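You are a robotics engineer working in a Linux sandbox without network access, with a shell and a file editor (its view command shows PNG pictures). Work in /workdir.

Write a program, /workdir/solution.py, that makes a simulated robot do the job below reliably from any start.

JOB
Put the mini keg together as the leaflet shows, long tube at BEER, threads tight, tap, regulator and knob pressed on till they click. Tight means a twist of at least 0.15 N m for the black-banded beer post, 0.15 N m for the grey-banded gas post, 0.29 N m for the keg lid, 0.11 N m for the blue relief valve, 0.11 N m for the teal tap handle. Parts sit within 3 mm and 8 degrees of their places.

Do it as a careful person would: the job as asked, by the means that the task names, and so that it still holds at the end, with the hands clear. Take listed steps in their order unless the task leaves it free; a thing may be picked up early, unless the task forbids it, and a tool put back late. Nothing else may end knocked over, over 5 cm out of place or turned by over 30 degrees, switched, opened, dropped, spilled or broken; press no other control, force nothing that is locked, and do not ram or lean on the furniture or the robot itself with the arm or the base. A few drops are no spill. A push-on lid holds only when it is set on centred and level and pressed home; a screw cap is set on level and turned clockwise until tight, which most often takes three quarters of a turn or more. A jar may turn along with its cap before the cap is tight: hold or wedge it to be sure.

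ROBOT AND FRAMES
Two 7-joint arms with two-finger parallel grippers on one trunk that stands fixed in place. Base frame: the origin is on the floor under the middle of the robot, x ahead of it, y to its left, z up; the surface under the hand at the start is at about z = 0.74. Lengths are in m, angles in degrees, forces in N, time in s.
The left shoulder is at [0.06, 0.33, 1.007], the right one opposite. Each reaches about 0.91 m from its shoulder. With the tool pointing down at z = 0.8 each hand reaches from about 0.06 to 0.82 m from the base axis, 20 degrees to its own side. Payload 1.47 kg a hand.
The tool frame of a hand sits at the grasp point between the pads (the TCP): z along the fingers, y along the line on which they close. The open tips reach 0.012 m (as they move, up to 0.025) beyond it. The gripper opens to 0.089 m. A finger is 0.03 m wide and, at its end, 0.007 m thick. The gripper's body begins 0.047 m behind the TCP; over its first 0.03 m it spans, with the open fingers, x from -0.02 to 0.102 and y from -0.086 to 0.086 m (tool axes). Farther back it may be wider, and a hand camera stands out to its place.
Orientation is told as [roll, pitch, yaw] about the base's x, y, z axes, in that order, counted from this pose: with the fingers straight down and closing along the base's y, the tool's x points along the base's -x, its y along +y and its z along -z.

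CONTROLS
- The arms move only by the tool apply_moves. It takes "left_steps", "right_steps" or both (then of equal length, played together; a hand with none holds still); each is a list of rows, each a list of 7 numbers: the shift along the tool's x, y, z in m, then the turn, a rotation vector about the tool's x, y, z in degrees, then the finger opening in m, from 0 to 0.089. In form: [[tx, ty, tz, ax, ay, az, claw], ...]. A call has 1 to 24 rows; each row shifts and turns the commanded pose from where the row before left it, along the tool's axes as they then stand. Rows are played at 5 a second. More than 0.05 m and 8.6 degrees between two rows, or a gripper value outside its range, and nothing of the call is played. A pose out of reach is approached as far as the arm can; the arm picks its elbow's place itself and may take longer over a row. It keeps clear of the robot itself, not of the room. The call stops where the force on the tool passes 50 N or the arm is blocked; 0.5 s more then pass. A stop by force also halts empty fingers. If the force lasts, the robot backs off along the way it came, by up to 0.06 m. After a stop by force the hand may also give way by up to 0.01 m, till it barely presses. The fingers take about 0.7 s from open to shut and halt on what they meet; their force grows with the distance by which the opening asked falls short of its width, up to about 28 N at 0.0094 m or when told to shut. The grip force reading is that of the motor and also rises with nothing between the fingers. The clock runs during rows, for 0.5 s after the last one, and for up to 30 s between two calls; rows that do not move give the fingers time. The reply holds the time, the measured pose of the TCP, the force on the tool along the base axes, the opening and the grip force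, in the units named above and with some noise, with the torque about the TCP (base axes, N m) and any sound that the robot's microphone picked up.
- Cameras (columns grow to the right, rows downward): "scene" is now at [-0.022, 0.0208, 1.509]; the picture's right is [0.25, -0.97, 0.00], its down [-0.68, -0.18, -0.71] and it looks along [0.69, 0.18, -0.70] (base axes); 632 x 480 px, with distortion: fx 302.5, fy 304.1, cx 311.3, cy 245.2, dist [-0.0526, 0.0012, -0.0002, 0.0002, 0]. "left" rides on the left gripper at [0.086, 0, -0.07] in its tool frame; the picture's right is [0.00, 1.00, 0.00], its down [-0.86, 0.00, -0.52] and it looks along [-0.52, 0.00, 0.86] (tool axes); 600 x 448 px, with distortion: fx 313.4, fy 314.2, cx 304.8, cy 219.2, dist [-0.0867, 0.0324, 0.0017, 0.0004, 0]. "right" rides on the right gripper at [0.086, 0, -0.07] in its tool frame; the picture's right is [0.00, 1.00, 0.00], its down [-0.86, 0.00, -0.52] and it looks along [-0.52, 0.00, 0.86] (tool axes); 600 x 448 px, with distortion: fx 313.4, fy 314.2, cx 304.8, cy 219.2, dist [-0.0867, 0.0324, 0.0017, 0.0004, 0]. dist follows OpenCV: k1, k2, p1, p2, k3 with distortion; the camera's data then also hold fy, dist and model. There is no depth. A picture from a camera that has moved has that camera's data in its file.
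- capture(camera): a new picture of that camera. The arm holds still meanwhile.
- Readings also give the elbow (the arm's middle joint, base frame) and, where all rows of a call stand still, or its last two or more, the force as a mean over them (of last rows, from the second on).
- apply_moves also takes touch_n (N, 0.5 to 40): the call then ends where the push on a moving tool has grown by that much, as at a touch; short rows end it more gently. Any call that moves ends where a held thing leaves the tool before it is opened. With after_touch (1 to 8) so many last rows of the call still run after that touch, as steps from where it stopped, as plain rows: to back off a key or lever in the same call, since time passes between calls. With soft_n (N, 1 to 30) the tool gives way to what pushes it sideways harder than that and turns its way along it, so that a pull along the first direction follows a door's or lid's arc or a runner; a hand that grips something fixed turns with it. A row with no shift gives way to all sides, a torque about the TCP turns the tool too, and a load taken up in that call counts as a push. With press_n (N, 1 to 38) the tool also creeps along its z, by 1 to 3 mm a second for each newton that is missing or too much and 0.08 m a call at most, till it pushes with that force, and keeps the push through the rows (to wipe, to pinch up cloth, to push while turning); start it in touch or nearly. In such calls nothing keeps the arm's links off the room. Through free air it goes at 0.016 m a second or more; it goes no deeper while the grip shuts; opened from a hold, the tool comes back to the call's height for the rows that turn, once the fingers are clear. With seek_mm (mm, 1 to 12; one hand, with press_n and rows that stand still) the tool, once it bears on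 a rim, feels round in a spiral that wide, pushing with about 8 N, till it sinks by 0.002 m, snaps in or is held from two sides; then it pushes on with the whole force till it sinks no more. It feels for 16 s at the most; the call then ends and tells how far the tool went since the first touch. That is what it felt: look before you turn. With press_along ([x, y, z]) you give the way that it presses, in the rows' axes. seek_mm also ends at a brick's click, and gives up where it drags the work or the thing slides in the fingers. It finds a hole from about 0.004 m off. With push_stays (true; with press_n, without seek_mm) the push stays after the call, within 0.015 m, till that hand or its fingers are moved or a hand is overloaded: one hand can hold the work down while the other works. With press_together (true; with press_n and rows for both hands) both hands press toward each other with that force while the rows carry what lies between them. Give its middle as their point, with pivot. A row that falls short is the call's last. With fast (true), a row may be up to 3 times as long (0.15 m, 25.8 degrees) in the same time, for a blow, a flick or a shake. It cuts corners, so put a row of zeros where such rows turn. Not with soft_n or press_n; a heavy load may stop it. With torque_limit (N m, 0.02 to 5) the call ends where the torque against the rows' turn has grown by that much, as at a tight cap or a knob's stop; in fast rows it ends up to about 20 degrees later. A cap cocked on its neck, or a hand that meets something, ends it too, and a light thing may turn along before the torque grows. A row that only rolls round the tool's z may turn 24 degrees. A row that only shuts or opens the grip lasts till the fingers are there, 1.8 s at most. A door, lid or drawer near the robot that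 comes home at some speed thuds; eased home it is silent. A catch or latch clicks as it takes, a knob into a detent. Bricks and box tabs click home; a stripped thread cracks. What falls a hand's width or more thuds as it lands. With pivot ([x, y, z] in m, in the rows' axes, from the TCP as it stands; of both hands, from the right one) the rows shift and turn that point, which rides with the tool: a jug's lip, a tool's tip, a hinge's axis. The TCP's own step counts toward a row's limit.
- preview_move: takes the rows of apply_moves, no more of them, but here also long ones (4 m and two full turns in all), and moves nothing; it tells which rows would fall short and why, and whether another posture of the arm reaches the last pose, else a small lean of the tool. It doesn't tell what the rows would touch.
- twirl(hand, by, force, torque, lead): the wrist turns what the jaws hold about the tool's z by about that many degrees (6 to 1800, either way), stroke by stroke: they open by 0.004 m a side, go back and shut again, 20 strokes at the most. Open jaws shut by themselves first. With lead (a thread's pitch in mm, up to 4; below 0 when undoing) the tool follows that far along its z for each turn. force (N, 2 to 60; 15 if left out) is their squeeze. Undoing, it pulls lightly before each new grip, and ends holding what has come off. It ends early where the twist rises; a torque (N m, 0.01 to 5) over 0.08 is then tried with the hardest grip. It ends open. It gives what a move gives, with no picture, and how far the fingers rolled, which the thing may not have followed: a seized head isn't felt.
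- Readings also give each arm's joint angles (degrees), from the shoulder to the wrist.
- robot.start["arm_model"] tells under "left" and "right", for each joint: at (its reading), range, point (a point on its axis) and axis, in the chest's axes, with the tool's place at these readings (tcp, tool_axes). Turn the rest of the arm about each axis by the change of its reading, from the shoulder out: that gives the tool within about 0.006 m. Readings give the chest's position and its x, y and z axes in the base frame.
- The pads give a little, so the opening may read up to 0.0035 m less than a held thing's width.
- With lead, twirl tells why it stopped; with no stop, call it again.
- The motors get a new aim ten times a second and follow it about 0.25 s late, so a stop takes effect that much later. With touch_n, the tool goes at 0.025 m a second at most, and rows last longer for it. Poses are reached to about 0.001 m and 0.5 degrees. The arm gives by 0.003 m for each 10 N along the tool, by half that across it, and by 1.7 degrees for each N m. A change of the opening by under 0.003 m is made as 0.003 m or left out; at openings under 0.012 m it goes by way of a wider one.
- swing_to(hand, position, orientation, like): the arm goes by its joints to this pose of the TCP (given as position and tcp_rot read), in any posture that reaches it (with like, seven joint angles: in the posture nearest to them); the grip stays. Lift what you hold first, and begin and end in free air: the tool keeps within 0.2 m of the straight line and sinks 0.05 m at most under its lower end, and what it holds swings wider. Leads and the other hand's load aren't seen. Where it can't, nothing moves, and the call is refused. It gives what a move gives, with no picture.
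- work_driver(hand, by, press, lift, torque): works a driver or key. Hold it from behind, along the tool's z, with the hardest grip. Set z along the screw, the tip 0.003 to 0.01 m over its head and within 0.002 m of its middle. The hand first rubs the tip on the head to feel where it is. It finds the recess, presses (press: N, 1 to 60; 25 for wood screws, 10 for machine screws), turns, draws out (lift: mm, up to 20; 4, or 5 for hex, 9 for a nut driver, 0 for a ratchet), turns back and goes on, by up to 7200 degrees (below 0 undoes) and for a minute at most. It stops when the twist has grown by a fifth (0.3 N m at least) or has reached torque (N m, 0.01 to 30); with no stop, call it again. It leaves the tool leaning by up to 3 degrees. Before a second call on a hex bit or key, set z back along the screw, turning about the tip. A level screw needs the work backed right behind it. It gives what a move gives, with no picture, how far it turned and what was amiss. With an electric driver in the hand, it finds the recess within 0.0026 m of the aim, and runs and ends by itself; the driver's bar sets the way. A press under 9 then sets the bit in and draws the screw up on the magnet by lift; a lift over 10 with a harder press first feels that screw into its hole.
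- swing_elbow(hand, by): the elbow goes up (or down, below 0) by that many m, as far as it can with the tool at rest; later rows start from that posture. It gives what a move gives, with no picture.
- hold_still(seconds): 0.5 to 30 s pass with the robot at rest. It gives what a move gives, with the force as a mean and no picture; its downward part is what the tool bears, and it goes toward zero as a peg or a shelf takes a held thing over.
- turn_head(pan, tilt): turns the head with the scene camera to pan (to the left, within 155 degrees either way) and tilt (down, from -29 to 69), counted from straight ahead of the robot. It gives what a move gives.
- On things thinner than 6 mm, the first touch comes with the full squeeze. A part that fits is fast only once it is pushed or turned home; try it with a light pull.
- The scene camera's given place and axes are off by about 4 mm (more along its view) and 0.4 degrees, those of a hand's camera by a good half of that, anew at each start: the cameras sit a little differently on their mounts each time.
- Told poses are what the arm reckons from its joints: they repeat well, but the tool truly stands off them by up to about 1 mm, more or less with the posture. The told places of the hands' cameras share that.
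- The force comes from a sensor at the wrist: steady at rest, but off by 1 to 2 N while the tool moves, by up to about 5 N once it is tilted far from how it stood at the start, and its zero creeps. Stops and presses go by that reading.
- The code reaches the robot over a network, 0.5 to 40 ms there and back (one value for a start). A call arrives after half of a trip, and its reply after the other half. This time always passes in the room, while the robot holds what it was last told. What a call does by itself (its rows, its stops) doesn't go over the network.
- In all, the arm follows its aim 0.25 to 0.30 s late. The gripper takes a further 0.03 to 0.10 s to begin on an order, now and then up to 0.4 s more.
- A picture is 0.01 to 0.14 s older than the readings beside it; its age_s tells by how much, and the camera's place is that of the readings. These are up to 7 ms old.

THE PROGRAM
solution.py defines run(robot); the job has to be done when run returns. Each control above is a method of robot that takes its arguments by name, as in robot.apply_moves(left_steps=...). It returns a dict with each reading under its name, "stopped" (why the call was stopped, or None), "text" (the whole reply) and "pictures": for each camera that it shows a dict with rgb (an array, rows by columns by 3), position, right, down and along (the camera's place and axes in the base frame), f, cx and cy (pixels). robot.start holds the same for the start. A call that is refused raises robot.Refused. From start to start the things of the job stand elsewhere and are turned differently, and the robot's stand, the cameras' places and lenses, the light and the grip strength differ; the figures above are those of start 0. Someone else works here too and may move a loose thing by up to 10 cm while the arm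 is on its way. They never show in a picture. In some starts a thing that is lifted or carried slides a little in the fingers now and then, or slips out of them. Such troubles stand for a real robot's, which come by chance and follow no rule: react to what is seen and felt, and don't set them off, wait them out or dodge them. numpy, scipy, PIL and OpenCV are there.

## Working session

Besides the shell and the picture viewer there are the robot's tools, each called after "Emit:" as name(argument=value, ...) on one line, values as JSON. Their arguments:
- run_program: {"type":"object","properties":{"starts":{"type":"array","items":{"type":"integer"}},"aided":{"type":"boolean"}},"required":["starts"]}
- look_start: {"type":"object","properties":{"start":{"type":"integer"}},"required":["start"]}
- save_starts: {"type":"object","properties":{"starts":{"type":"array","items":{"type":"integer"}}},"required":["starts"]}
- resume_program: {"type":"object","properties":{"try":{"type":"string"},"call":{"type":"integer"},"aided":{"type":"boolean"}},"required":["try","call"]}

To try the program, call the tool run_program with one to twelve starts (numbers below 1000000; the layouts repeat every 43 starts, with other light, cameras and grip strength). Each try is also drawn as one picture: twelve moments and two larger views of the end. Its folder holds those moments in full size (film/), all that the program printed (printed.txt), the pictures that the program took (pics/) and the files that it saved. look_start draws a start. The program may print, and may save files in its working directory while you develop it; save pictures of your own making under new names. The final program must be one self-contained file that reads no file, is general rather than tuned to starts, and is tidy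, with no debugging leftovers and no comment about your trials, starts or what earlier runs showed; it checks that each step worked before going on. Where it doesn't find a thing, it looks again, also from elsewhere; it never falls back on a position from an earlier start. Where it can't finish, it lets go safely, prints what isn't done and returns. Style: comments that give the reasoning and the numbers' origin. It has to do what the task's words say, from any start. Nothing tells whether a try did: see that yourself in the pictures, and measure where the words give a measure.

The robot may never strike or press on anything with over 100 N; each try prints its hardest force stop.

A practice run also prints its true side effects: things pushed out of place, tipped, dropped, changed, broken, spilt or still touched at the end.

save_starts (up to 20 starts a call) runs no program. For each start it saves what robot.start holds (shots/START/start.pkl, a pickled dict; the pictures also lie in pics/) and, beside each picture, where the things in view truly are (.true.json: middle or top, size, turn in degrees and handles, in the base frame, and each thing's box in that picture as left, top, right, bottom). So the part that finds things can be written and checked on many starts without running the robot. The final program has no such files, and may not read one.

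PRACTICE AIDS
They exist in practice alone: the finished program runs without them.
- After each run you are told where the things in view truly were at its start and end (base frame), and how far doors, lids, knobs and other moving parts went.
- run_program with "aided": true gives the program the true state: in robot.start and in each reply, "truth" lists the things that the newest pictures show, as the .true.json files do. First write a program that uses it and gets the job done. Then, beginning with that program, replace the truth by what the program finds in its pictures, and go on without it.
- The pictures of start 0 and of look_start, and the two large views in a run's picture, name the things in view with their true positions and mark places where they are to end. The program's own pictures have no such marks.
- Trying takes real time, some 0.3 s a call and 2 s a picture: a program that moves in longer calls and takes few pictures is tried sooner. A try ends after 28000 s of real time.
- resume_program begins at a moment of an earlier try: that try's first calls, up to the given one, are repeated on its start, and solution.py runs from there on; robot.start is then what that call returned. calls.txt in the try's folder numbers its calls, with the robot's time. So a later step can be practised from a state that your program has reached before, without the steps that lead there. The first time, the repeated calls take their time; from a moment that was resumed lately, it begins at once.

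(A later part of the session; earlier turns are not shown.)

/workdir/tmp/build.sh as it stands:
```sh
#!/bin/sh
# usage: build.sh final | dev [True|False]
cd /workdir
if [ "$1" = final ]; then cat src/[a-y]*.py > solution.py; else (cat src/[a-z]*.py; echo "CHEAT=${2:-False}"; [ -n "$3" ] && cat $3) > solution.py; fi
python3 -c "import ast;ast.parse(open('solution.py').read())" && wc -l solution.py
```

```bash
cd /workdir; cat src/z_dev.py; cat tmp/ed.py; cat tmp/t36.py; cat tmp/sel.py
```

```text
# ============================== development only ==============================
import re, pickle, time, traceback, builtins, os
np.set_printoptions(precision=4, suppress=True, linewidth=200)
NAMES={'long dip tube':'long tube','short dip tube':'short tube','poppet':'poppet','grey-banded gas post':'gas post','black-banded beer post':'beer post','lid gasket':'gasket','keg lid':'lid','blue relief valve':'valve','black beer tap':'tap','grey gas regulator':'regulator','teal tap handle':'handle','yellow pressure knob':'knob'}
class DEV: job=None; n=0; calls=0; t=0; tag=''; truth=None; T={}; log=None; cheat=False; surveys=0; most=8
def note(*a):
    if DEV.log is None: DEV.log=open('log.txt','w')
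    builtins.print(*a,file=DEV.log,flush=True)
def print(*a): note('!!',*a); builtins.print('t%.0f'%DEV.t,*a)
def truefoot(t):
    n=NAMES[t['name']]; c=np.array(t['centre']); off={'tap':0.016,'regulator':0.0045}.get(n,0)
    return at_height(c-off*level(np.array(t['yaw']-90.)),t['foot_top_z'][0])
class Spy:
    def __init__(s,r): s.r=r; s.start=r.start; s.Refused=r.Refused; s.last=r.start
    def __getattr__(s,name):
        def f(**k):
            out=getattr(s.r,name)(**k); DEV.calls+=1
            if name=='capture':
                c=k['camera']; p=dict(out['pictures'][c]); DEV.n+=1; DEV.truth=out.get('truth'); j=DEV.job
                a=[a for a in j.arms if a.side==c]
                fr=[f.name for f in traceback.extract_stack()[:-1] if f.name not in('look','f','wrapped')][-1]
                p.update(cam=c,tag=fr+' '+(j.steps[0].kind if j.steps else ''),truth=DEV.truth,call=DEV.calls,read={kk:v for kk,v in {**s.last,**out}.items() if kk not in('pictures','truth')},
                         keg=j.keg.place.copy(),todo=len(j.steps),leaflet=j.room.leaflet.place.copy(),mount=a[0].mount.copy() if a else None,cast=a[0].cast.copy() if a else None,
                         held=a and a[0].held and (a[0].held.kind,a[0].held.foot.copy(),a[0].held.axis.copy(),a[0].held.nose),lowest=j.move and j.move.hold.lowest,
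                         loose=[(q.kind,q.foot.copy(),q.axis.copy(),q.nose) for q in j.room.loose],stand=j.room.stand)
                pickle.dump(p,open('p%03d.pkl'%DEV.n,'wb')); note('#%d   pic %03d %s'%(DEV.calls,DEV.n,p['tag']))
                return out
            s.last=out; DEV.t=out['t']; h=k.get('hand') or ('left' if 'left_steps' in k else 'right')
            extra=[l for l in out['text'].split('\n') if not l.startswith(('left','right','chest','head','t:','truth','stopped'))]
            R=Rotation.from_euler('xyz',out[h+'_tcp_rot'],degrees=True).as_matrix()*[-1,1,-1]
            fr=[f.name for f in traceback.extract_stack()[:-1] if f.name not in('call','send','play','line','stay','f','wrapped')][-1]
            note('#%d t%.1f %s %s n%d'%(DEV.calls,out['t'],h[0],fr if name=='apply_moves' else name,len(k.get(h+'_steps',[]))),','.join('%s=%s'%(kk[:6],np.round(np.array(v,float),2)) for kk,v in k.items() if 'steps' not in kk and kk not in('hand','press_along') and v is not False),
                 '%.4f %.4f %.4f'%tuple(out[h+'_position']),'h%.1f t%.1f'%(wrap(bearing(R[:,1])+90),np.degrees(np.arctan2(R[2,0],-R[2,2]))),'F%.1f,%.1f,%.1f'%tuple(out[h+'_contact_force']),'T%.2f,%.2f,%.2f'%tuple(out[h+'_wrist_torque']) if fr in('tighten','press','stroke') else '','g%.1f/%.0f'%(out[h+'_finger_gap']*1000,out[h+'_gripper_force']),
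                 'q3=%.0f q7=%.0f'%(out[h+'_joint angles'][2],out[h+'_joint angles'][6]),re.sub(r' \(\w+ hand\)|stopped in |the force on the tool changed by as much as was asked|; the commanded.*','',out['stopped'] or '')[:110],*[e[:200] for e in extra])
            return out
        return f
def true_pieces(truth):
    return [(Piece(NAMES[t['name']],truefoot(t),UP,level(t['yaw']-90.) if NAMES[t['name']] in NOSES else None),t) for t in truth or [] if t['name'] in NAMES]
def boxmid(q): return q.middle+(0 if q.nose is None else q.nose*{'tap':0.016,'regulator':0.0045}[q.kind])
def wrap_method(cls,name,after=None,before=None):
    old=getattr(cls,name)
    def wrapped(self,*a,**k):
        if before: before(self,*a)
        r=old(self,*a,**k)
        if after:
            o=after(self,r,*a)
            if o is not None: r=o
        return r
    setattr(cls,name,wrapped)
_look=Arm.look
def look(self):
    v=_look(self); v.truth=DEV.truth; return v
Arm.look=look
def after_stock(job,r,views):
    T={}
    for v in views:
        for p,t in true_pieces(v.truth): T[(p.kind,tuple(t['centre']))]=(p,t)
    want=[s.kind for s in job.steps]; good=[]
    for p,t in T.values():
        if p.kind not in want or (min(apart(p.foot,job.keg.site(s,0)) for s in(BEER,MIDDLE,GAS))<0.01 and t['tilt']<30 and p.foot[2]>0.76): continue
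        if t['tilt']>8:
            m=[q for q in job.room.loose if q.kind==p.kind and not q.upright and np.linalg.norm(boxmid(q)-t['centre'])<0.007]
            print('LYING',p.kind,t['centre'],t['tilt'],'found' if m else 'MISSED'); good+=m[:1]; continue
        m=[q for q in job.room.loose if q.kind==p.kind and q.upright and np.linalg.norm(q.middle-p.middle)<0.006 and (p.nose is None or p.nose@q.nose>0.96)]
        if not m and DEV.cheat!=2: print('MISSED',p.kind,(p.foot-job.keg.site(0,0)).round(3))
        good.append(m[0] if m else p)
    if T and DEV.cheat: job.room.loose=good; job.room.stand=[] if len(job.steps)==13 else job.room.stand; job.room.note_stand()
    note('stock',[(q.kind,q.foot.round(3).tolist(),round(q.lean)) for q in job.room.loose],'keg',job.keg.place,'leaflet',job.room.leaflet.place)
_stock=Job.take_stock
def take_stock(job,views):
    if DEV.cheat!=2: _stock(job,views)
    else: job.room.loose=[]
    after_stock(job,None,views)
Job.take_stock=take_stock
def before_survey(job):
    DEV.surveys+=1
    if DEV.surveys>DEV.most: raise RuntimeError('dev stop')
wrap_method(Job,'survey',None,before_survey)
wrap_method(Job,'catch_thread',lambda j,r,*a: note('      CAUGHT',r))
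def after_tight(j,r,arm,hold,step,foot,*a): note('      TIGHT',r,step.kind,'%.3f'%arm.twist(foot),'turned %.0f'%DEV.turned)
wrap_method(Job,'tighten',after_tight)
def before_stroke(j,arm,*a): DEV.h0=arm.pose[3]
def after_stroke(j,r,arm,*a): DEV.turned+=DEV.h0-arm.pose[3]
wrap_method(Job,'stroke',after_stroke,before_stroke)
_do=Job.do
def do(job,step):
    DEV.turned=0
    if DEV.cheat and step.site in getattr(DEV,'skip',[]) and step.kind in ('tap','regulator','handle','knob','valve'): return print('SKIP',step.kind)
    try: _do(job,step)
    except Skip:
        print('SKIP',step.kind)
        if step.kind in('gas post','beer post','lid','tap','regulator'): DEV.skip=getattr(DEV,'skip',[])+[step.site]
Job.do=do
class Skip(Exception): pass
def before_fetch(job,step):
    if DEV.cheat and not any(p.kind==step.kind for p in job.room.loose): raise Skip
wrap_method(Job,'fetch',None,before_fetch)
_confirm=Job.confirm
def confirm(job,view,piece):
    try: return _confirm(job,view,piece)
    except Mishap:
        c=[(p,t) for p,t in true_pieces(view.truth) if p.kind==piece.kind]
        near=[p for p,t in c if t['tilt']<5 and apart(p.foot,piece.foot)<0.008]
        if near: print('CONFIRM FAILED',piece.kind)
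        if DEV.cheat and near: return near[0]
        raise
Job.confirm=confirm
def after_confirm(job,r,view,piece):
    c=[(p,t) for p,t in true_pieces(view.truth) if p.kind==piece.kind]
    if c:
        p,t=min(c,key=lambda c:apart(c[0].foot,piece.foot))
        if not piece.upright: return note('      confirm lying',((boxmid(r)-t['centre'])*1000).round(1),'heading %.0f lean %.0f'%(r.heading,r.lean),t['yaw'],t['tilt'])
        note('      confirm err',((r.foot-p.foot)*1000).round(1),'nose',None if p.nose is None else wrap(bearing(r.nose)-bearing(p.nose)).round(),'moved',(apart(p.foot,piece.foot)*1000).round())
        if apart(r.foot,p.foot)>0.003 or (p.nose is not None and p.nose@r.nose<0.99):
            print('BAD CONFIRM',p.kind)
            if DEV.cheat and t['tilt']<5: return p
wrap_method(Job,'confirm',after_confirm)
def after_plan(room,m,piece,step):
    if not m: return print('no plan',piece.kind,(piece.foot-room.keg.site(0,0)).round(3))
    note('== plan',piece.kind,m.arm.side,'cost %.1f tilt %.0f width %.0f'%(m.cost,m.hold.tilt,m.hold.width*1000),'pick',m.pick,'place',m.place)
wrap_method(Room,'plan',after_plan)
def after_set(job,r,arm,hold,step,*a): note('      SET',r,'aim err',(tool_axes(arm.pose[3],0.).T@(DEV.target-arm.load.foot)*1000).round(1)[:2],'foot z %.4f'%arm.load.foot[2])
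wrap_method(Job,'set_on',after_set)
def before_sight(job,arm,hold,step): DEV.f0=hold.piece.foot.copy(); DEV.k0=job.keg.place.copy()
def after_sight(job,r,arm,hold,step):
    DEV.target=r; e=''
    for p,t in true_pieces(DEV.truth):
        if p.kind==step.kind and np.linalg.norm(np.array(t['centre'])-arm.load.middle)<0.04:
            e='true-believed %s tilt %s'%((tool_axes(arm.pose[3],0.).T@(p.middle-arm.load.middle)*[1000,1000,-1000]).round(1),t['tilt'])
    note('      sight: in hand moved',((hold.piece.foot-DEV.f0)*1000).round(1),'lean %.1f %.1f'%(hold.tilt-arm.pose[4],np.degrees(hold.piece.axis[1])),'keg moved',((job.keg.place-DEV.k0)*1000).round(1)[:2],'site',((r-job.keg.site(step.site,r[2]))*1000).round(1)[:2],e)
wrap_method(Job,'sight',after_sight,before_sight)
def after_view(job,r,*a):
    k=[t for t in DEV.truth or [] if t['name']=='mini keg']
    note('      keg',job.keg.place,*(['err',((job.keg.place-k[0]['centre'])*1000).round(1)[:2],'yaw',k[0]['yaw']] if k else []))
wrap_method(Job,'view_keg',after_view)
def after_check(job,r,step):
    e=None
    for p,t in true_pieces(DEV.truth):
        if p.kind==step.kind and apart(p.foot,job.keg.site(step.site,0))<0.03 and p.foot[2]>0.76:
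            e=(p.foot-job.keg.site(step.site,step.home))*1000
            note('      TRUE',e.round(1),'tilt',t['tilt'],'yaw',t['yaw'])
            if abs(e[2])>1.6 or t['tilt']>3: print('NOT HOME',step.kind,e.round(1),t['tilt'])
    note('      CHECK',step.kind,r and ((r.foot-job.keg.site(step.site,step.home))*1000).round(1),np.round(getattr(job.keg,'seen',0),2))
    if e is not None and not r: print('NOT SEEN',step.kind)
wrap_method(Job,'inspect',after_check)
_init=Job.__init__
def init(self,robot): _init(self,robot); DEV.job=self
Job.__init__=init
_run=run
def run(robot):
    t0=time.time(); DEV.cheat=CHEAT
    try: _run(Spy(robot))
    except Exception: note(traceback.format_exc()); builtins.print(traceback.format_exc()[-400:] if 'dev stop' not in traceback.format_exc() else 'dev stop')
    builtins.print('real %.0f cpu %.0f'%(time.time()-t0,time.process_time()))
def sub(f,a,b,cnt=1):
    f='/workdir/src/'+f; s=open(f).read(); assert a in s,(f,a); open(f,'w').write(s.replace(a,b,cnt))
def cut(f,a,b,new):
    """replace from the start of a up to the start of b"""
    f='/workdir/src/'+f; s=open(f).read(); i=s.index(a); j=s.index(b,i+1) if b else len(s); open(f,'w').write(s[:i]+new+s[j:])
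exec(open('/workdir/tmp/dev.py').read())
sys.path.insert(0,'tmp'); from lay import things
class R: pass
def scene(st):
    T=things(st); k=[t for t in T if t['name']=='mini keg']
    r=R(); r.start=pickle.load(open('shots/%d/start.pkl'%st,'rb')); arms=[Arm(r,'right'),Arm(r,'left')]
    room=Room(arms); room.keg.place=np.array([*k[0]['centre'][:2],0.]); room.fence()
    f=room.leaflet.fit([View(r.start['pictures']['scene'])],room.keg.place+[0.215,0,0],0.064,12)
    for t in T:
        if t['name'] in NAMES:
            n=NAMES[t['name']]
            if not t['tilt']: room.loose.append(Piece(n,truefoot(t),UP,level(t['yaw']-90.) if n in NOSES else None))
    if st==21: room.loose.append(Piece('gas post',np.array([0.704,0.096,0.74]))); room.leaflet.place=np.array([0.7642,0.11,0.5])
    room.note_stand(); return room,f
def show(m): return '%s%.0f/%.1f'%(m.arm.side[0],m.hold.tilt,m.cost)+('p' if m.hold.width<0.009 else '')+('*' if m.goal.foot[2]<0.77 else '')
if __name__=='__main__':
  for st in map(int,sys.argv[1:]):
    room,f=scene(st); out=[]; t0=time.time()
    for step in STEPS:
        c=[p for p in room.loose if p.kind==step.kind]
        if c:
            m=room.plan(c[0],step)
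            if not m:
                s=room.room_for(c[0]); out.append('!!%s %s shift %s'%(step.kind,(c[0].foot-room.keg.site(0,0))[:2],s))
                if s is not None: room.keg.place=room.keg.place+s; m=room.plan(c[0],step); out.append(show(m) if m else "NONE")
            elif m.cost>6 or m.goal.foot[2]<0.77: out.append(step.kind+':'+show(m))
            room.loose.remove(c[0])
        else: out.append('(no %s)'%step.kind)
        if step.kind!='gasket': room.keg.tops[step.site]=(FLANGE,DECK) if 'tube' in step.kind else (SHAPES[step.kind],step.home)
    print(st,'L%.2f%s'%(f,(room.leaflet.place-room.keg_home*[1,1,0]).round(3)),room.keg_home[:2],'%.0fs'%(time.time()-t0),' '.join(out))
import pickle,numpy as np,sys,glob,cv2,re
d,pat=sys.argv[1:3]; cols=int(sys.argv[3]) if len(sys.argv)>3 else 4; sc=float(sys.argv[4]) if len(sys.argv)>4 else 0.75
crop=list(map(int,sys.argv[5].split(','))) if len(sys.argv)>5 else None
d=glob.glob('/workdir/runs/%s*'%d)[0]
ims=[]
for f in sorted(glob.glob(d+'/p[0-9]*.pkl')):
    p=pickle.load(open(f,'rb'))
    if re.search(pat,f[-7:-4]+' '+p['tag']):
        im=p['rgb'][:448,:600]
        if crop: im=im[crop[1]:crop[3],crop[0]:crop[2]]
        im=cv2.resize(im,None,fx=sc,fy=sc,interpolation=cv2.INTER_AREA if sc<1 else cv2.INTER_CUBIC); cv2.putText(im,f[-7:-4]+' '+p['cam'][0]+' '+p['tag'],(3,12),0,0.45,(255,255,0)); ims.append(im)
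while len(ims)%cols: ims.append(ims[0]*0)
cv2.imwrite('/workdir/tmp/a.png',np.vstack([np.hstack(ims[i:i+cols]) for i in range(0,len(ims),cols)])[...,::-1])
```

```bash
cd /workdir; sed -i 's/room.keg.place=room.keg.place+s;/room.keg.place=room.keg.place+s[0];/; s/\[:2\],s))$/[:2],s and s[0]))/' tmp/t36.py; timeout 500 python3 tmp/t36.py 21 13 3; sh tmp/build.sh dev True
```

```text
21 L0.41[0.214 0.01  0.5  ] [0.55 0.1 ] 11s !!gas post [ 0.154 -0.004] shift [-0.0346  0.02    0.    ] l-5/1.4
13 L0.45[0.223 0.057 2.   ] [0.6  0.05] 7s !!lid [ 0.157 -0.041] shift [-0.04  0.    0.  ] r20/3.5 handle:r45/7.2
3 L0.37[ 0.21   0.037 -7.   ] [0.55 0.05] 11s !!tap [ 0.1442 -0.068 ] shift [-0.0346  0.02    0.    ] r10/4.5p
2020 solution.py
```

Emit:
run_program(starts=[2,5,13,19], aided=true)

```text
start 2: the program ran to its end; ended at 1110 s after 586 calls; force stops 0; side effects: none; picture: runs/027_start2/film.png
truly, at the start (base frame, m): long dip tube middle [0.696, 0.306, 0.82], turned -101.0 degrees; poppet middle [0.678, 0.212, 0.772], turned -101.0 degrees; short dip tube middle [0.667, 0.102, 0.759], turned -91.0 degrees; poppet middle [0.669, 0.165, 0.772], turned -101.0 degrees; lid gasket middle [0.562, 0.207, 0.743], turned -52.0 degrees; black-banded beer post middle [0.814, 0.259, 0.76], turned 111.0 degrees; black beer tap middle [0.754, -0.206, 0.772], turned 123.0 degrees; grey-banded gas post middle [0.554, 0.106, 0.76], turned 50.0 degrees; grey gas regulator middle [0.711, -0.399, 0.772], turned -54.0 degrees; keg lid middle [0.621, -0.209, 0.749], turned -111.0 degrees; blue relief valve middle [0.48, 0.003, 0.75], turned 71.0 degrees; teal tap handle middle [0.457, -0.095, 0.767], turned -50.0 degrees; yellow pressure knob middle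 [0.527, -0.414, 0.747], turned 106.0 degrees; mini keg middle [0.65, -0.05, 0.843], turned -90.0 degrees; valve rest middle [0.62, -0.32, 0.745], turned -90.0 degrees; tube stand middle [0.683, 0.235, 0.754], turned -101.0 degrees
truly, at the end (base frame, m): short dip tube middle [0.633, 0.03, 0.905], turned 111.0 degrees; lid gasket middle [0.65, -0.051, 0.903], turned -49.0 degrees; black-banded beer post middle [0.652, -0.119, 0.92], turned 111.0 degrees; black beer tap middle [0.636, -0.119, 0.959], turned -91.0 degrees; grey-banded gas post middle [0.649, 0.017, 0.92], turned 74.0 degrees; grey gas regulator middle [0.645, 0.017, 0.958], turned -90.0 degrees; keg lid middle [0.65, -0.051, 0.915], turned 74.0 degrees; blue relief valve middle [0.65, -0.051, 0.929], turned 39.0 degrees; teal tap handle middle [0.652, -0.119, 1.006], turned -54.0 degrees; yellow pressure knob middle [0.649, 0.017, 0.986], turned 68.0 degrees; blue hose plug middle [0.461, 0.549, 0.748], turned 0.0 degrees; knurled bonnet middle [0.51, -0.65, 0.75], turned 90.0 degrees; worn washer middle [0.51, -0.55, 0.744], turned -90.0 degrees; blue hose plug middle [0.529, 0.549, 0.748], turned 0.0 degrees; blue gas hose middle [0.495, 0.459, 0.744]; red hose plug middle [0.576, 0.549, 0.748], turned 0.0 degrees
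t99 NOT SEEN long tube
t235 MISSED short tube [0.003 0.064 0.878]
t235 MISSED beer post [0.167 0.304 0.74 ]
t351 NOT HOME short tube [-5.7 14.3 17. ] 85
t351 NOT SEEN short tube
t369 LYING short tube [0.641, 0.033, 0.905] 85 MISSED
t369 MISSED gas post [-0.095  0.155  0.74 ]
t400 LYING short tube [0.641, 0.033, 0.905] 85 MISSED
t400 MISSED gas post [-0.095  0.155  0.74 ]
t452 NOT HOME poppet [ 21.9   0.9 -11. ] 90
t469 NOT HOME poppet [ 1.7 -1.1 -6. ] 7
t539 NOT SEEN gas post
t714 NOT HOME gasket [ 0.1 -0.4  0. ] 15
t893 regulator: it is no longer where it was
t954 NOT SEEN regulator
real 1358 cpu 183

start 5: the program ran to its end; ended at 1126 s after 609 calls; force stops 0; side effects: none; picture: runs/027_start5/film.png
truly, at the start (base frame, m): long dip tube middle [0.633, 0.296, 0.82], turned -91.0 degrees; poppet middle [0.631, 0.2, 0.772], turned -91.0 degrees; short dip tube middle [0.782, 0.148, 0.759], turned -72.0 degrees; poppet middle [0.631, 0.152, 0.772], turned -91.0 degrees; lid gasket middle [0.382, 0.082, 0.743], turned 19.0 degrees; black-banded beer post middle [0.45, 0.269, 0.76], turned 0.0 degrees; black beer tap middle [0.573, -0.216, 0.772], turned -36.0 degrees; grey-banded gas post middle [0.538, 0.143, 0.76], turned -162.0 degrees; grey gas regulator middle [0.593, -0.403, 0.772], turned -170.0 degrees; keg lid middle [0.442, -0.256, 0.749], turned 92.0 degrees; blue relief valve middle [0.418, -0.15, 0.75], turned -47.0 degrees; teal tap handle middle [0.346, -0.142, 0.767], turned -172.0 degrees; yellow pressure knob middle [0.415, -0.385, 0.747], turned 43.0 degrees; valve rest middle [0.52, -0.32, 0.745], turned -90.0 degrees; mini keg middle [0.55, -0.05, 0.843], turned -90.0 degrees; worn washer middle [0.41,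 -0.55, 0.744], turned -90.0 degrees
truly, at the end (base frame, m): poppet middle [0.552, 0.016, 0.921], turned -83.0 degrees; lid gasket middle [0.55, -0.051, 0.903], turned 64.0 degrees; black-banded beer post middle [0.549, -0.119, 0.92], turned 82.0 degrees; black beer tap middle [0.533, -0.122, 0.959], turned -80.0 degrees; grey-banded gas post middle [0.552, 0.017, 0.92], turned -111.0 degrees; grey gas regulator middle [0.593, -0.403, 0.772], turned -170.0 degrees; keg lid middle [0.489, -0.297, 0.754], turned 91.0 degrees; blue relief valve middle [0.418, -0.15, 0.75], turned -47.0 degrees; teal tap handle middle [0.346, -0.142, 0.767], turned -172.0 degrees; yellow pressure knob middle [0.415, -0.385, 0.747], turned 43.0 degrees; mini keg middle [0.55, -0.051, 0.843], turned -92.0 degrees; blue hose plug middle [0.361, 0.549, 0.748], turned 0.0 degrees; blue hose plug middle [0.429, 0.549, 0.748], turned 0.0 degrees; red hose plug middle [0.476, 0.549, 0.748], turned 0.0 degrees; blue gas hose middle [0.395, 0.459, 0.744]; leaflet middle [0.865, -0.11, 0.973], turned -87.0 degrees
t101 NOT SEEN long tube
t217 NOT SEEN short tube
t428 NOT SEEN gas post
t612 NOT HOME gasket [ 0.9 -1.7 -2. ] 16
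t626 lid: the lid slipped out
t661 LYING lid [0.489, -0.297, 0.754] 12 MISSED
t690 LYING lid [0.489, -0.297, 0.754] 12 MISSED
t690 SKIP lid
t690 SKIP valve
t802 NOT SEEN tap
t824 MISSED tap [-0.006 -0.061  0.927]
t869 NOT SEEN tap
t888 MISSED tap [-0.006 -0.058  0.928]
t956 NOT SEEN tap
t975 MISSED tap [-0.005 -0.061  0.928]
t1020 NOT SEEN tap
t1039 MISSED tap [ 0.007 -0.069  0.928]
t1126 NOT SEEN tap
dev stop
real 1382 cpu 196

start 13: the program ran to its end; ended at 964 s after 530 calls; force stops 0; side effects: none; picture: runs/027_start13/film.png
truly, at the start (base frame, m): long dip tube middle [0.634, 0.339, 0.82], turned -83.0 degrees; poppet middle [0.645, 0.244, 0.772], turned -83.0 degrees; short dip tube middle [0.768, 0.207, 0.759], turned -12.0 degrees; poppet middle [0.651, 0.196, 0.772], turned -83.0 degrees; lid gasket middle [0.468, -0.107, 0.743], turned 24.0 degrees; black-banded beer post middle [0.464, 0.253, 0.76], turned 95.0 degrees; black beer tap middle [0.761, -0.069, 0.772], turned -107.0 degrees; grey-banded gas post middle [0.572, 0.35, 0.76], turned -1.0 degrees; grey gas regulator middle [0.636, -0.167, 0.772], turned -63.0 degrees; keg lid middle [0.757, 0.009, 0.749], turned -92.0 degrees; blue relief valve middle [0.694, -0.122, 0.75], turned 98.0 degrees; teal tap handle middle [0.445, 0.09, 0.767], turned 25.0 degrees; yellow pressure knob middle [0.429, -0.207, 0.747], turned 122.0 degrees; blue hose plug middle [0.411, 0.649, 0.748], turned 0.0 degrees; mini keg middle [0.6, 0.05, 0.843], turned -90.0 degrees; valve rest middle [0.57, -0.22, 0.745], turned -90.0 degrees
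truly, at the end (base frame, m): poppet middle [0.564, -0.016, 0.921], turned -68.0 degrees; short dip tube middle [0.561, 0.12, 0.897], turned 134.0 degrees; poppet middle [0.596, 0.103, 0.906], turned -147.0 degrees; lid gasket middle [0.563, 0.053, 0.903], turned 25.0 degrees; black-banded beer post middle [0.564, -0.016, 0.92], turned 133.0 degrees; black beer tap middle [0.548, -0.016, 0.959], turned -90.0 degrees; grey-banded gas post middle [0.561, 0.12, 0.92], turned 11.0 degrees; grey gas regulator middle [0.557, 0.12, 0.958], turned -88.0 degrees; keg lid middle [0.562, 0.052, 0.915], turned -66.0 degrees; blue relief valve middle [0.562, 0.052, 0.929], turned -141.0 degrees; teal tap handle middle [0.564, -0.016, 1.006], turned 54.0 degrees; yellow pressure knob middle [0.561, 0.12, 0.986], turned 45.0 degrees; blue hose plug middle [0.411, 0.649, 0.748], turned 0.0 degrees; knurled bonnet middle [0.46, -0.55, 0.75], turned 90.0 degrees; blue gas hose middle [0.445, 0.559, 0.744]; blue hose plug middle [0.479, 0.649, 0.748], turned 0.0 degrees
t114 NOT SEEN long tube
t236 NOT SEEN short tube
t357 gas post: the fingers met something on the way down
t599 no plan lid [ 0.157 -0.042  0.74 ]
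t797 BAD CONFIRM tap
real 1226 cpu 152

start 19: the program ran to its end; ended at 581 s after 311 calls; force stops 0; side effects: none; picture: runs/027_start19/film.png
truly, at the start (base frame, m): long dip tube middle [0.636, 0.22, 0.82], turned -83.0 degrees; poppet middle [0.647, 0.125, 0.772], turned -83.0 degrees; short dip tube middle [0.702, 0.055, 0.745], turned -131.0 degrees; poppet middle [0.653, 0.077, 0.772], turned -83.0 degrees; lid gasket middle [0.417, 0.093, 0.743], turned -12.0 degrees; black-banded beer post middle [0.463, 0.165, 0.76], turned -126.0 degrees; black beer tap middle [0.724, -0.273, 0.772], turned -18.0 degrees; grey-banded gas post middle [0.408, -0.105, 0.76], turned -90.0 degrees; grey gas regulator middle [0.582, -0.35, 0.772], turned 17.0 degrees; keg lid middle [0.52, -0.27, 0.749], turned 71.0 degrees; blue relief valve middle [0.418, -0.196, 0.75], turned -14.0 degrees; teal tap handle middle [0.694, -0.405, 0.767], turned -71.0 degrees; yellow pressure knob middle [0.394, -0.262, 0.747], turned 172.0 degrees; mini keg middle [0.55, -0.1, 0.843], turned -90.0 degrees; tube stand middle [0.645, 0.148, 0.754], turned -83.0 degrees
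truly, at the end (base frame, m): long dip tube middle [0.55, -0.168, 0.844], turned -74.0 degrees; poppet middle [0.647, 0.125, 0.772], turned -83.0 degrees; short dip tube middle [0.735, 0.036, 0.745], turned 70.0 degrees; poppet middle [0.653, 0.077, 0.772], turned -83.0 degrees; lid gasket middle [0.417, 0.093, 0.743], turned -12.0 degrees; black-banded beer post middle [0.463, 0.165, 0.76], turned -126.0 degrees; black beer tap middle [0.724, -0.273, 0.772], turned -18.0 degrees; grey-banded gas post middle [0.408, -0.105, 0.76], turned -90.0 degrees; grey gas regulator middle [0.582, -0.35, 0.772], turned 17.0 degrees; keg lid middle [0.52, -0.27, 0.749], turned 71.0 degrees; blue relief valve middle [0.418, -0.196, 0.75], turned -14.0 degrees; teal tap handle middle [0.694, -0.405, 0.767], turned -71.0 degrees; yellow pressure knob middle [0.394, -0.262, 0.747], turned 172.0 degrees; mini keg middle [0.55, -0.1, 0.843], turned -90.0 degrees; blue hose plug middle [0.361, 0.498, 0.748], turned 0.0 degrees; blue hose plug middle [0.429, 0.498, 0.748], turned 0.0 degrees
t46 LYING short tube [0.702, 0.055, 0.745] 85 found
t142 NOT SEEN long tube
t162 LYING short tube [0.702, 0.055, 0.745] 85 found
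t201 LYING short tube [0.702, 0.055, 0.745] 85 found
t240 short tube: the short tube slipped out
t269 LYING short tube [0.734, 0.034, 0.745] 85 found
t294 short tube: the fingers shut to 8 mm
t319 LYING short tube [0.734, 0.035, 0.745] 85 found
t343 short tube: the fingers shut to 8 mm
t369 LYING short tube [0.735, 0.035, 0.745] 85 found
t391 short tube: the fingers shut to 8 mm
t417 LYING short tube [0.735, 0.035, 0.745] 85 found
t435 short tube: the fingers shut to 8 mm
t463 LYING short tube [0.735, 0.035, 0.745] 85 found
t481 short tube: the fingers shut to 8 mm
t507 LYING short tube [0.735, 0.036, 0.745] 85 found
t530 short tube: the fingers shut to 8 mm
t556 LYING short tube [0.735, 0.036, 0.745] 85 found
t575 short tube: the fingers shut to 8 mm
dev stop
real 693 cpu 170
```

```bash
cd /workdir; for s in 2 5 13 19; do echo "=== $s"; grep -E 'CHECK|TRUE' runs/027_start$s/log.txt | cut -c1-110; done
```

```text
=== 2
      TRUE [ 5.1 -0.5  0. ] tilt 0 yaw -106.0
      CHECK long tube None [0.23 0.7  0.32]
      CHECK short tube None [-0.03  0.84 -0.  ]
      TRUE [-5.7 14.3 17. ] tilt 85 yaw 108.0
      CHECK short tube None [0.37 0.79 0.45]
      TRUE [ 21.9   0.9 -11. ] tilt 90 yaw -86.0
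      CHECK poppet [-0.5  1.5  0. ] [0.27 0.69 0.  ]
      TRUE [ 1.7 -1.1 -6. ] tilt 7 yaw -103.0
      CHECK poppet [ 0.5 -1.   0. ] [0.42 0.98 0.  ]
      TRUE [-1.7 -1.2  0. ] tilt 0 yaw 74.0
      CHECK gas post None [0.32 0.94 0.34]
      TRUE [ 0.4 -0.5  0. ] tilt 0 yaw 110.0
      CHECK beer post [ 0.5 -1.5  1. ] [0.38 0.72 0.27]
      TRUE [ 0.1 -0.4  0. ] tilt 15 yaw -51.0
      CHECK gasket [0. 0. 0.] [1. 0.]
      TRUE [-0.2 -0.9  0. ] tilt 0 yaw 74.0
      CHECK lid [ 0.5 -0.5  0. ] [0.54 0.99 0.01]
      TRUE [-0.3 -0.3  0. ] tilt 0 yaw 39.0
      CHECK valve [0. 0. 0.] [0.6  0.99 0.  ]
      TRUE [ 0.8 -0.7  0. ] tilt 0 yaw -91.0
      CHECK tap [ 0.5 -0.5  0. ] [0.4  0.67 0.18]
      CHECK regulator None [0.4  0.67 0.18]
      TRUE [ 7.2 -2.3  0. ] tilt 0 yaw -91.0
      CHECK regulator None [-0.02  0.65  0.06]
      TRUE [-3.5  0.5  0. ] tilt 0 yaw -54.0
      CHECK handle [-1.5 -1.5  0. ] [0.13 0.89 0.  ]
      TRUE [0.2 0.8 0. ] tilt 0 yaw 68.0
      CHECK knob [1.  1.5 1. ] [0.57 0.98 0.  ]
=== 5
      TRUE [-1.3 -1.4  0. ] tilt 0 yaw -92.0
      CHECK long tube None [0.48 0.94 0.57]
      TRUE [ 2.6 -0.4  0. ] tilt 0 yaw 95.0
      CHECK short tube None [0.36 0.93 0.51]
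      TRUE [ 1.5 -1.4  0. ] tilt 0 yaw -83.0
      CHECK poppet [ 1.5 -1.5  1. ] [0.48 0.98 0.  ]
      TRUE [ 2.3 -1.3  0. ] tilt 0 yaw -91.0
      CHECK poppet [1.5 0.  0. ] [0.4  0.96 0.  ]
      TRUE [ 1.9 -1.2  0. ] tilt 0 yaw -110.0
      CHECK gas post None [0.31 0.96 0.37]
      TRUE [ 0.3 -1.7  0. ] tilt 0 yaw 83.0
      CHECK beer post [ 0.5 -1.   1. ] [0.44 0.82 0.36]
      TRUE [ 0.9 -1.7 -2. ] tilt 16 yaw 65.0
      CHECK gasket [0. 0. 0.] [0.99 0.03]
      CHECK lid None [0.99 0.03]
      TRUE [-12.2   6.4   0. ] tilt 0 yaw -91.0
      CHECK tap None [-0.09  0.08  0.03]
      TRUE [-12.8   9.4   1. ] tilt 0 yaw -90.0
      CHECK tap None [-0.11  0.11 -0.06]
      TRUE [-7.5  6.7  1. ] tilt 0 yaw -94.0
      CHECK tap None [0.02 0.16 0.24]
      TRUE [15.7 -1.2  1. ] tilt 0 yaw -90.0
      CHECK tap None [-0.13  0.4  -0.  ]
      TRUE [-10.3   7.4   0. ] tilt 0 yaw -80.0
      CHECK tap None [-0.06  0.08  0.06]
=== 13
      TRUE [-0.4  0.6  0. ] tilt 0 yaw -89.0
      CHECK long tube None [0.47 0.98 0.53]
      TRUE [ 0.1 -1.2  0. ] tilt 0 yaw 136.0
      CHECK short tube None [0.45 0.98 0.52]
      TRUE [1.4 0.4 0. ] tilt 0 yaw -69.0
      CHECK poppet [1.5 0.  0. ] [0.51 0.98 0.  ]
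      TRUE [ 1.3 -1.   0. ] tilt 0 yaw -136.0
      CHECK poppet [1. 0. 0.] [0.48 0.98 0.  ]
      CHECK gas post None [0.48 0.98 0.  ]
      TRUE [-0.4 -1.5  0. ] tilt 0 yaw 10.0
      CHECK gas post [-0.5  0.   0. ] [0.4  0.75 0.36]
      TRUE [ 0.1 -1.   0. ] tilt 0 yaw 132.0
      CHECK beer post [ 0.5 -1.5  0. ] [0.38 0.86 0.34]
      TRUE [-1.3 -0.   0. ] tilt 0 yaw 24.0
      CHECK gasket [0. 0. 0.] [0.84 0.  ]
      TRUE [-1.8  0.2  0. ] tilt 0 yaw -65.0
      CHECK lid [-0.5  0.5  0. ] [0.66 0.99 0.02]
      TRUE [-1.7 -1.   1. ] tilt 0 yaw -141.0
      CHECK valve [-1.  -0.5  0. ] [0.59 0.99 0.  ]
      TRUE [-3.6  1.2  0. ] tilt 0 yaw -90.0
      CHECK tap [-1.5  1.   0. ] [0.27 0.52 0.24]
      TRUE [-0.9  0.   0. ] tilt 0 yaw -88.0
      CHECK regulator [0. 0. 2.] [0.4  0.63 0.12]
      TRUE [-0.6  0.1  0. ] tilt 0 yaw 54.0
      CHECK handle [0. 0. 1.] [0.48 0.96 0.  ]
      TRUE [-1.1  0.8  0. ] tilt 0 yaw 45.0
      CHECK knob [0.5 1.5 0. ] [0.57 0.9  0.  ]
=== 19
      TRUE [-0.5  5.2  0. ] tilt 0 yaw -74.0
      CHECK long tube None [0.24 0.77 0.38]
      CHECK short tube None [0.24 0.77 0.38]
      CHECK short tube None [0.24 0.77 0.38]
      CHECK short tube None [0.24 0.77 0.38]
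      CHECK short tube None [0.24 0.77 0.38]
      CHECK short tube None [0.24 0.77 0.38]
      CHECK short tube None [0.24 0.77 0.38]
      CHECK short tube None [0.24 0.77 0.38]
      CHECK short tube None [0.24 0.77 0.38]
```

```bash
cd /workdir; awk '/== plan short tube/{f=1} f{print} /== plan gas post/{if(f)exit}' runs/027_start2/log.txt | grep -v -E ' fly | park |^stock' | cut -c1-190 | head -120
```

```text
== plan short tube left cost 2.7 tilt -20 width 14 pick [  0.667    0.1032   0.7996 105.     -20.    ] place [  0.6505   0.0182   0.9421 217.5    -20.    ]
#90   pic 035 approach short tube
      confirm err [0.1 0.9 0. ] nose None moved 1.0
#91 t193.1 l descend n9 touch_=5.0 0.6672 0.1034 0.7999 h104.9 t-20.1 F-0.5,0.6,-0.4  g27.9/0 q3=27 q7=118 
#92 t194.0 l grasp n1  0.6673 0.1032 0.8000 h104.9 t-19.6 F-0.4,0.3,-0.6  g13.7/28 q3=27 q7=119 
#93 t195.1 l rise n2  0.6673 0.1030 0.8351 h104.9 t-19.7 F-0.5,0.9,-0.7  g13.7/28 q3=29 q7=120 
#96   pic 036 sight short tube
      sight: in hand moved [-1.4  0.  -0.2] lean 1.0 0.0 keg moved [-1.2  0.4] site [ 0.1 -0.1] true-believed [ 0.4 -0.  -0.6] tilt 1
#97 t205.6 l set_on n5  0.6494 0.0184 0.9772 h-142.6 t-18.6 F-0.3,0.9,-0.7  g13.7/28 q3=53 q7=-89 
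#98 t209.9 l lower n19 touch_=7.0 0.6494 0.0185 0.9407 h-142.7 t-18.6 F-0.2,0.6,-0.6  g13.1/28 q3=52 q7=-87 
      SET True aim err [0.2 0.1] foot z 0.8814
#99 t210.8 l release n1  0.6495 0.0188 0.9416 h-142.7 t-18.6 F-0.5,0.8,-0.6  g23.6/0 q3=52 q7=-87 
#100 t211.8 l rise n2  0.6496 0.0185 0.9764 h-142.7 t-18.6 F-0.2,0.5,-1.0  g23.6/0 q3=54 q7=-89 
#101 t213.1 l swing_elbow n0 by=0.3 0.6492 0.0185 0.9766 h-142.7 t-18.6 F-0.4,0.3,-0.7  g23.6/0 q3=18 q7=-98 
#103   pic 037 view_keg short tube
      keg [  0.6471  -0.0451 -31.02  ] err [-2.9  4.9] yaw -90.0
      CHECK short tube None [-0.03  0.84 -0.  ]
#105   pic 038 sweep short tube
#107   pic 039 sweep short tube
#109   pic 040 sweep short tube
#111   pic 041 sweep short tube
#114   pic 042 sweep short tube
#116   pic 043 sweep short tube
#118   pic 044 sweep short tube
#120   pic 045 sweep short tube
!! MISSED short tube [0.003 0.064 0.878]
!! MISSED beer post [0.167 0.304 0.74 ]
== plan short tube right cost 3.0 tilt 15 width 14 pick [  0.6498   0.019    0.937  352.5     15.    ] place [ 0.682   0.013   0.9415 30.     15.    ]
#121 t250.1 r swing_elbow n0 by=0.3 0.5320 -0.1450 1.0228 h-0.1 t21.9 F-0.4,0.3,-0.1  g0.0/20 q3=41 q7=23 
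#123   pic 046 approach short tube
      confirm err [0.  0.7 0. ] nose None moved 0.0
#124 t254.7 r descend n10 touch_=5.0 0.6492 0.0193 0.9369 h-7.4 t15.1 F-0.4,0.4,0.1  g27.9/0 q3=37 q7=59 
#125 t255.8 r grasp n1  0.6497 0.0189 0.9386 h-7.5 t15.1 F-0.6,-2.0,2.7  g13.1/28 q3=37 q7=59 
#126 t256.8 r rise n2  0.6496 0.0202 0.9715 h-7.3 t15.0 F-0.1,0.2,-0.4  g13.1/28 q3=40 q7=58 
#128   pic 047 sight short tube
      sight: in hand moved [-1.1  0.   0.4] lean -0.1 0.0 keg moved [0. 0.] site [0. 0.] true-believed [1.  1.1 0.9] tilt 2
#129 t261.1 r set_on n5  0.6825 0.0137 0.9792 h30.0 t15.3 F-0.5,0.3,-0.1  g13.1/28 q3=48 q7=16 
#130 t264.6 r lower n19 touch_=7.0 0.6842 0.0133 0.9599 h29.8 t15.3 F-0.3,-0.1,1.1  g13.1/28 q3=47 q7=16 row 15: 
#131 t281.7 r press n1 press_=8.0,seek_m=4.0 0.6805 0.0124 0.9503 h29.9 t15.4 F-0.6,-1.5,8.1 T-0.13,-0.07,-0.04 g13.1/28 q3=46 q7=16  the right tool went since the first touch: [-0.0029, -0.
#132 t282.6 r press n2  0.6801 0.0124 0.9504 h29.7 t15.5 F1.0,0.0,4.7 T-0.07,-0.14,-0.03 g13.1/27 q3=46 q7=16 
      SET False aim err [2.5 0.4] foot z 0.8891
#133 t283.4 r seat n1  0.6800 0.0124 0.9504 h29.7 t15.5 F0.7,-0.1,4.8  g13.1/28 q3=46 q7=16 
#134 t287.1 r seat n16 touch_=7.0 0.6784 0.0131 0.9777 h29.8 t15.2 F-0.4,0.4,-0.2  g13.1/28 q3=46 q7=15 
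#135 t288.2 r swing_elbow n0 by=0.3 0.6786 0.0125 0.9778 h29.8 t15.2 F-0.5,0.3,-0.1  g13.1/28 q3=28 q7=9 
#137   pic 048 view_keg short tube
      keg [ 0.6508 -0.0482 -0.02  ] err [0.8 1.8] yaw -90.0
#139   pic 049 sight short tube
      sight: in hand moved [-2.5  0.  -5.9] lean 1.5 0.0 keg moved [-0.4 -0.7] site [0.  0.1] true-believed [6.2 0.6 5.3] tilt 6
#140 t294.9 r set_on n5  0.6535 0.0208 0.9745 h30.0 t16.4 F-0.4,0.5,-0.1  g13.1/28 q3=26 q7=10 
#141 t297.8 r lower n19 touch_=7.0 0.6551 0.0214 0.9626 h30.0 t16.8 F-0.6,0.2,0.8  g13.1/28 q3=26 q7=10 row 12: 
#142 t314.9 r press n1 press_=8.0,seek_m=4.0 0.6582 0.0219 0.9425 h30.0 t17.4 F-0.7,0.4,0.6 T-0.06,-0.10,-0.03 g13.1/28 q3=24 q7=11 row 1: it sank and bears again, or is held from two sides 
#143 t315.9 r press n2  0.6582 0.0219 0.9425 h30.0 t17.4 F-0.7,0.2,0.2 T-0.06,-0.09,-0.03 g13.1/28 q3=24 q7=11 
      SET False aim err [-5.6 -1.4] foot z 0.8861
#144 t316.6 r seat n1  0.6582 0.0219 0.9425 h30.0 t17.4 F-0.6,0.4,0.1  g13.1/28 q3=24 q7=11 
#145 t320.5 r seat n17 touch_=7.0 0.6582 0.0220 0.9763 h30.0 t17.4 F-0.5,0.2,-0.5  g13.1/28 q3=25 q7=10 
#147   pic 050 sight short tube
      sight: in hand moved [-3.   0.  -5.4] lean 2.0 0.0 keg moved [0. 0.] site [0.1 0.1] true-believed [8.9 0.9 8.5] tilt 9
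#148 t324.1 r set_on n5  0.6581 0.0237 0.9700 h30.0 t18.6 F-0.5,0.3,-0.2  g13.1/28 q3=24 q7=10 
#149 t328.5 r lower n19 touch_=7.0 0.6589 0.0241 0.9426 h30.1 t18.8 F-0.6,0.2,0.9  g12.7/27 q3=24 q7=11 row 19: 
#150 t345.7 r press n1 press_=8.0,seek_m=4.0 0.6582 0.0336 0.9375 h29.7 t19.3 F0.7,-1.7,6.7 T-0.09,-0.12,-0.02 g13.1/28 q3=22 q7=12  the right tool went since the first touch: [-0.0003, 0.00
#151 t346.6 r press n2  0.6581 0.0337 0.9375 h29.7 t19.3 F1.1,-0.9,5.3 T-0.10,-0.14,-0.03 g13.1/28 q3=22 q7=12 
      SET True aim err [-8.5  8.8] foot z 0.8852
#152 t347.9 r release n1  0.6580 0.0336 0.9373 h29.7 t19.3 F-0.4,0.2,-0.1  g23.9/0 q3=22 q7=12 
#153 t349.0 r rise n2  0.6563 0.0340 0.9675 h30.1 t18.7 F0.1,-0.5,-0.5  g23.9/0 q3=23 q7=10 
#155   pic 051 view_keg short tube
      keg [ 0.649  -0.0492  1.98  ] err [-1.   0.8] yaw -90.0
      TRUE [-5.7 14.3 17. ] tilt 85 yaw 108.0
!! NOT HOME short tube [-5.7 14.3 17. ] 85
      CHECK short tube None [0.37 0.79 0.45]
!! NOT SEEN short tube
#157   pic 052 sweep short tube
#159   pic 053 sweep short tube
#161   pic 054 sweep short tube
#163   pic 055 sweep short tube
#166   pic 056 sweep short tube
#168   pic 057 sweep short tube
#170   pic 058 sweep short tube
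#172   pic 059 sweep short tube
!! LYING short tube [0.641, 0.033, 0.905] 85 MISSED
!! MISSED gas post [-0.095  0.155  0.74 ]
#174   pic 060 sweep short tube
#176   pic 061 sweep short tube
#178   pic 062 sweep short tube
#180   pic 063 sweep short tube
#183   pic 064 sweep short tube
#185   pic 065 sweep short tube
#187   pic 066 sweep short tube
#189   pic 067 sweep short tube
!! LYING short tube [0.641, 0.033, 0.905] 85 MISSED
!! MISSED gas post [-0.095  0.155  0.74 ]
== plan poppet left cost 2.9 tilt 15 width 12 pick [  0.6778   0.2137   0.798  277.5     15.    ] place [  0.6512  -0.117    0.947  322.5     15.    ]
#192   pic 068 approach poppet
      confirm err [0.5 1.5 0. ] nose None moved 1.0
#193 t430.5 l descend n10 touch_=5.0 0.6784 0.2134 0.7981 h-82.5 t14.9 F-0.5,1.0,-0.5  g26.0/0 q3=11 q7=-83 
#194 t431.8 l grasp n1  0.6788 0.2144 0.7982 h-82.5 t14.9 F-0.5,1.0,-0.4  g12.0/28 q3=11 q7=-83 
#195 t432.7 l rise n2  0.6791 0.2140 0.8329 h-82.5 t14.9 F-0.8,0.9,-0.8  g12.0/28 q3=11 q7=-82 
#197   pic 069 sight poppet
      sight: in hand moved [-3.5  0.   2.2] lean 3.0 0.0 keg moved [0.7 0. ] site [-0.3  0. ] true-believed [4.  0.1 3. ] tilt 0
#198 t438.5 l set_on n5  0.6519 -0.1163 0.9646 h-37.4 t17.8 F-0.6,1.1,-0.1  g12.0/28 q3=6 q7=2 
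#199 t440.6 l lower n8 touch_=7.0 0.6521 -0.1170 0.9551 h-37.4 t18.1 F-1.9,2.5,6.0  g12.0/28 q3=6 q7=2 
#200 t447.0 l press n1 press_=8.0,seek_m=4.0 0.6571 -0.1141 0.9466 h-37.4 t18.7 F-0.3,1.5,0.5 T-0.21,-0.08,-0.04 g12.0/28 q3=6 q7=1 row 1: it sank and bears again, or is held from two sides 
#201 t447.9 l press n2  0.6573 -0.1141 0.9466 h-37.4 t18.7 F-0.7,1.4,0.2 T-0.22,-0.07,-0.04 g12.0/28 q3=6 q7=1 
      SET True aim err [-3.4  5.9] foot z 0.9054
#202 t448.8 l release n1  0.6573 -0.1141 0.9465 h-37.4 t18.7 F-0.6,1.2,-0.2  g21.7/0 q3=6 q7=1 
#203 t449.9 l rise n2  0.6576 -0.1135 0.9816 h-37.4 t18.7 F-0.7,1.1,-0.2  g21.7/0 q3=6 q7=1 
#205   pic 070 view_keg poppet
      keg [ 0.6497 -0.0489 -0.52  ] err [-0.3  1.1] yaw -90.0
      TRUE [ 21.9   0.9 -11. ] tilt 90 yaw -86.0
!! NOT HOME poppet [ 21.9   0.9 -11. ] 90
      CHECK poppet [-0.5  1.5  0. ] [0.27 0.69 0.  ]
== plan poppet left cost 1.8 tilt 5 width 12 pick [  0.6691   0.1662   0.7961 330.       5.    ] place [  0.6503   0.0191   0.9451 330.       5.    ]
#207   pic 071 approach poppet
      confirm err [-0.6  0.5  0. ] nose None moved 1.0
#208 t457.5 l descend n9 touch_=5.0 0.6676 0.1657 0.7954 h-29.9 t4.9 F-0.3,1.3,-0.4  g26.0/0 q3=-1 q7=-17 
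#209 t458.4 l grasp n1  0.6676 0.1657 0.7953 h-29.9 t4.9 F-0.5,1.2,-0.5  g12.0/28 q3=-1 q7=-17 
#210 t459.3 l rise n2  0.6681 0.1658 0.8302 h-29.9 t4.8 F-0.3,1.6,-0.9  g12.0/28 q3=-1 q7=-17 
#212   pic 072 sight poppet
      sight: in hand moved [-1.5  0.   1.2] lean 1.5 0.0 keg moved [0.7 0. ] site [-0.   0.1] true-believed [2.8 0.7 1.9] tilt 0
#213 t463.5 l set_on n4  0.6500 0.0193 0.9597 h-30.0 t6.5 F-0.3,1.2,-0.3  g12.0/28 q3=-1 q7=-3 
#214 t465.6 l lower n8 touch_=7.0 0.6501 0.0192 0.9456 h-30.0 t6.5 F-1.7,1.7,1.0  g12.0/27 q3=-1 q7=-3 
```

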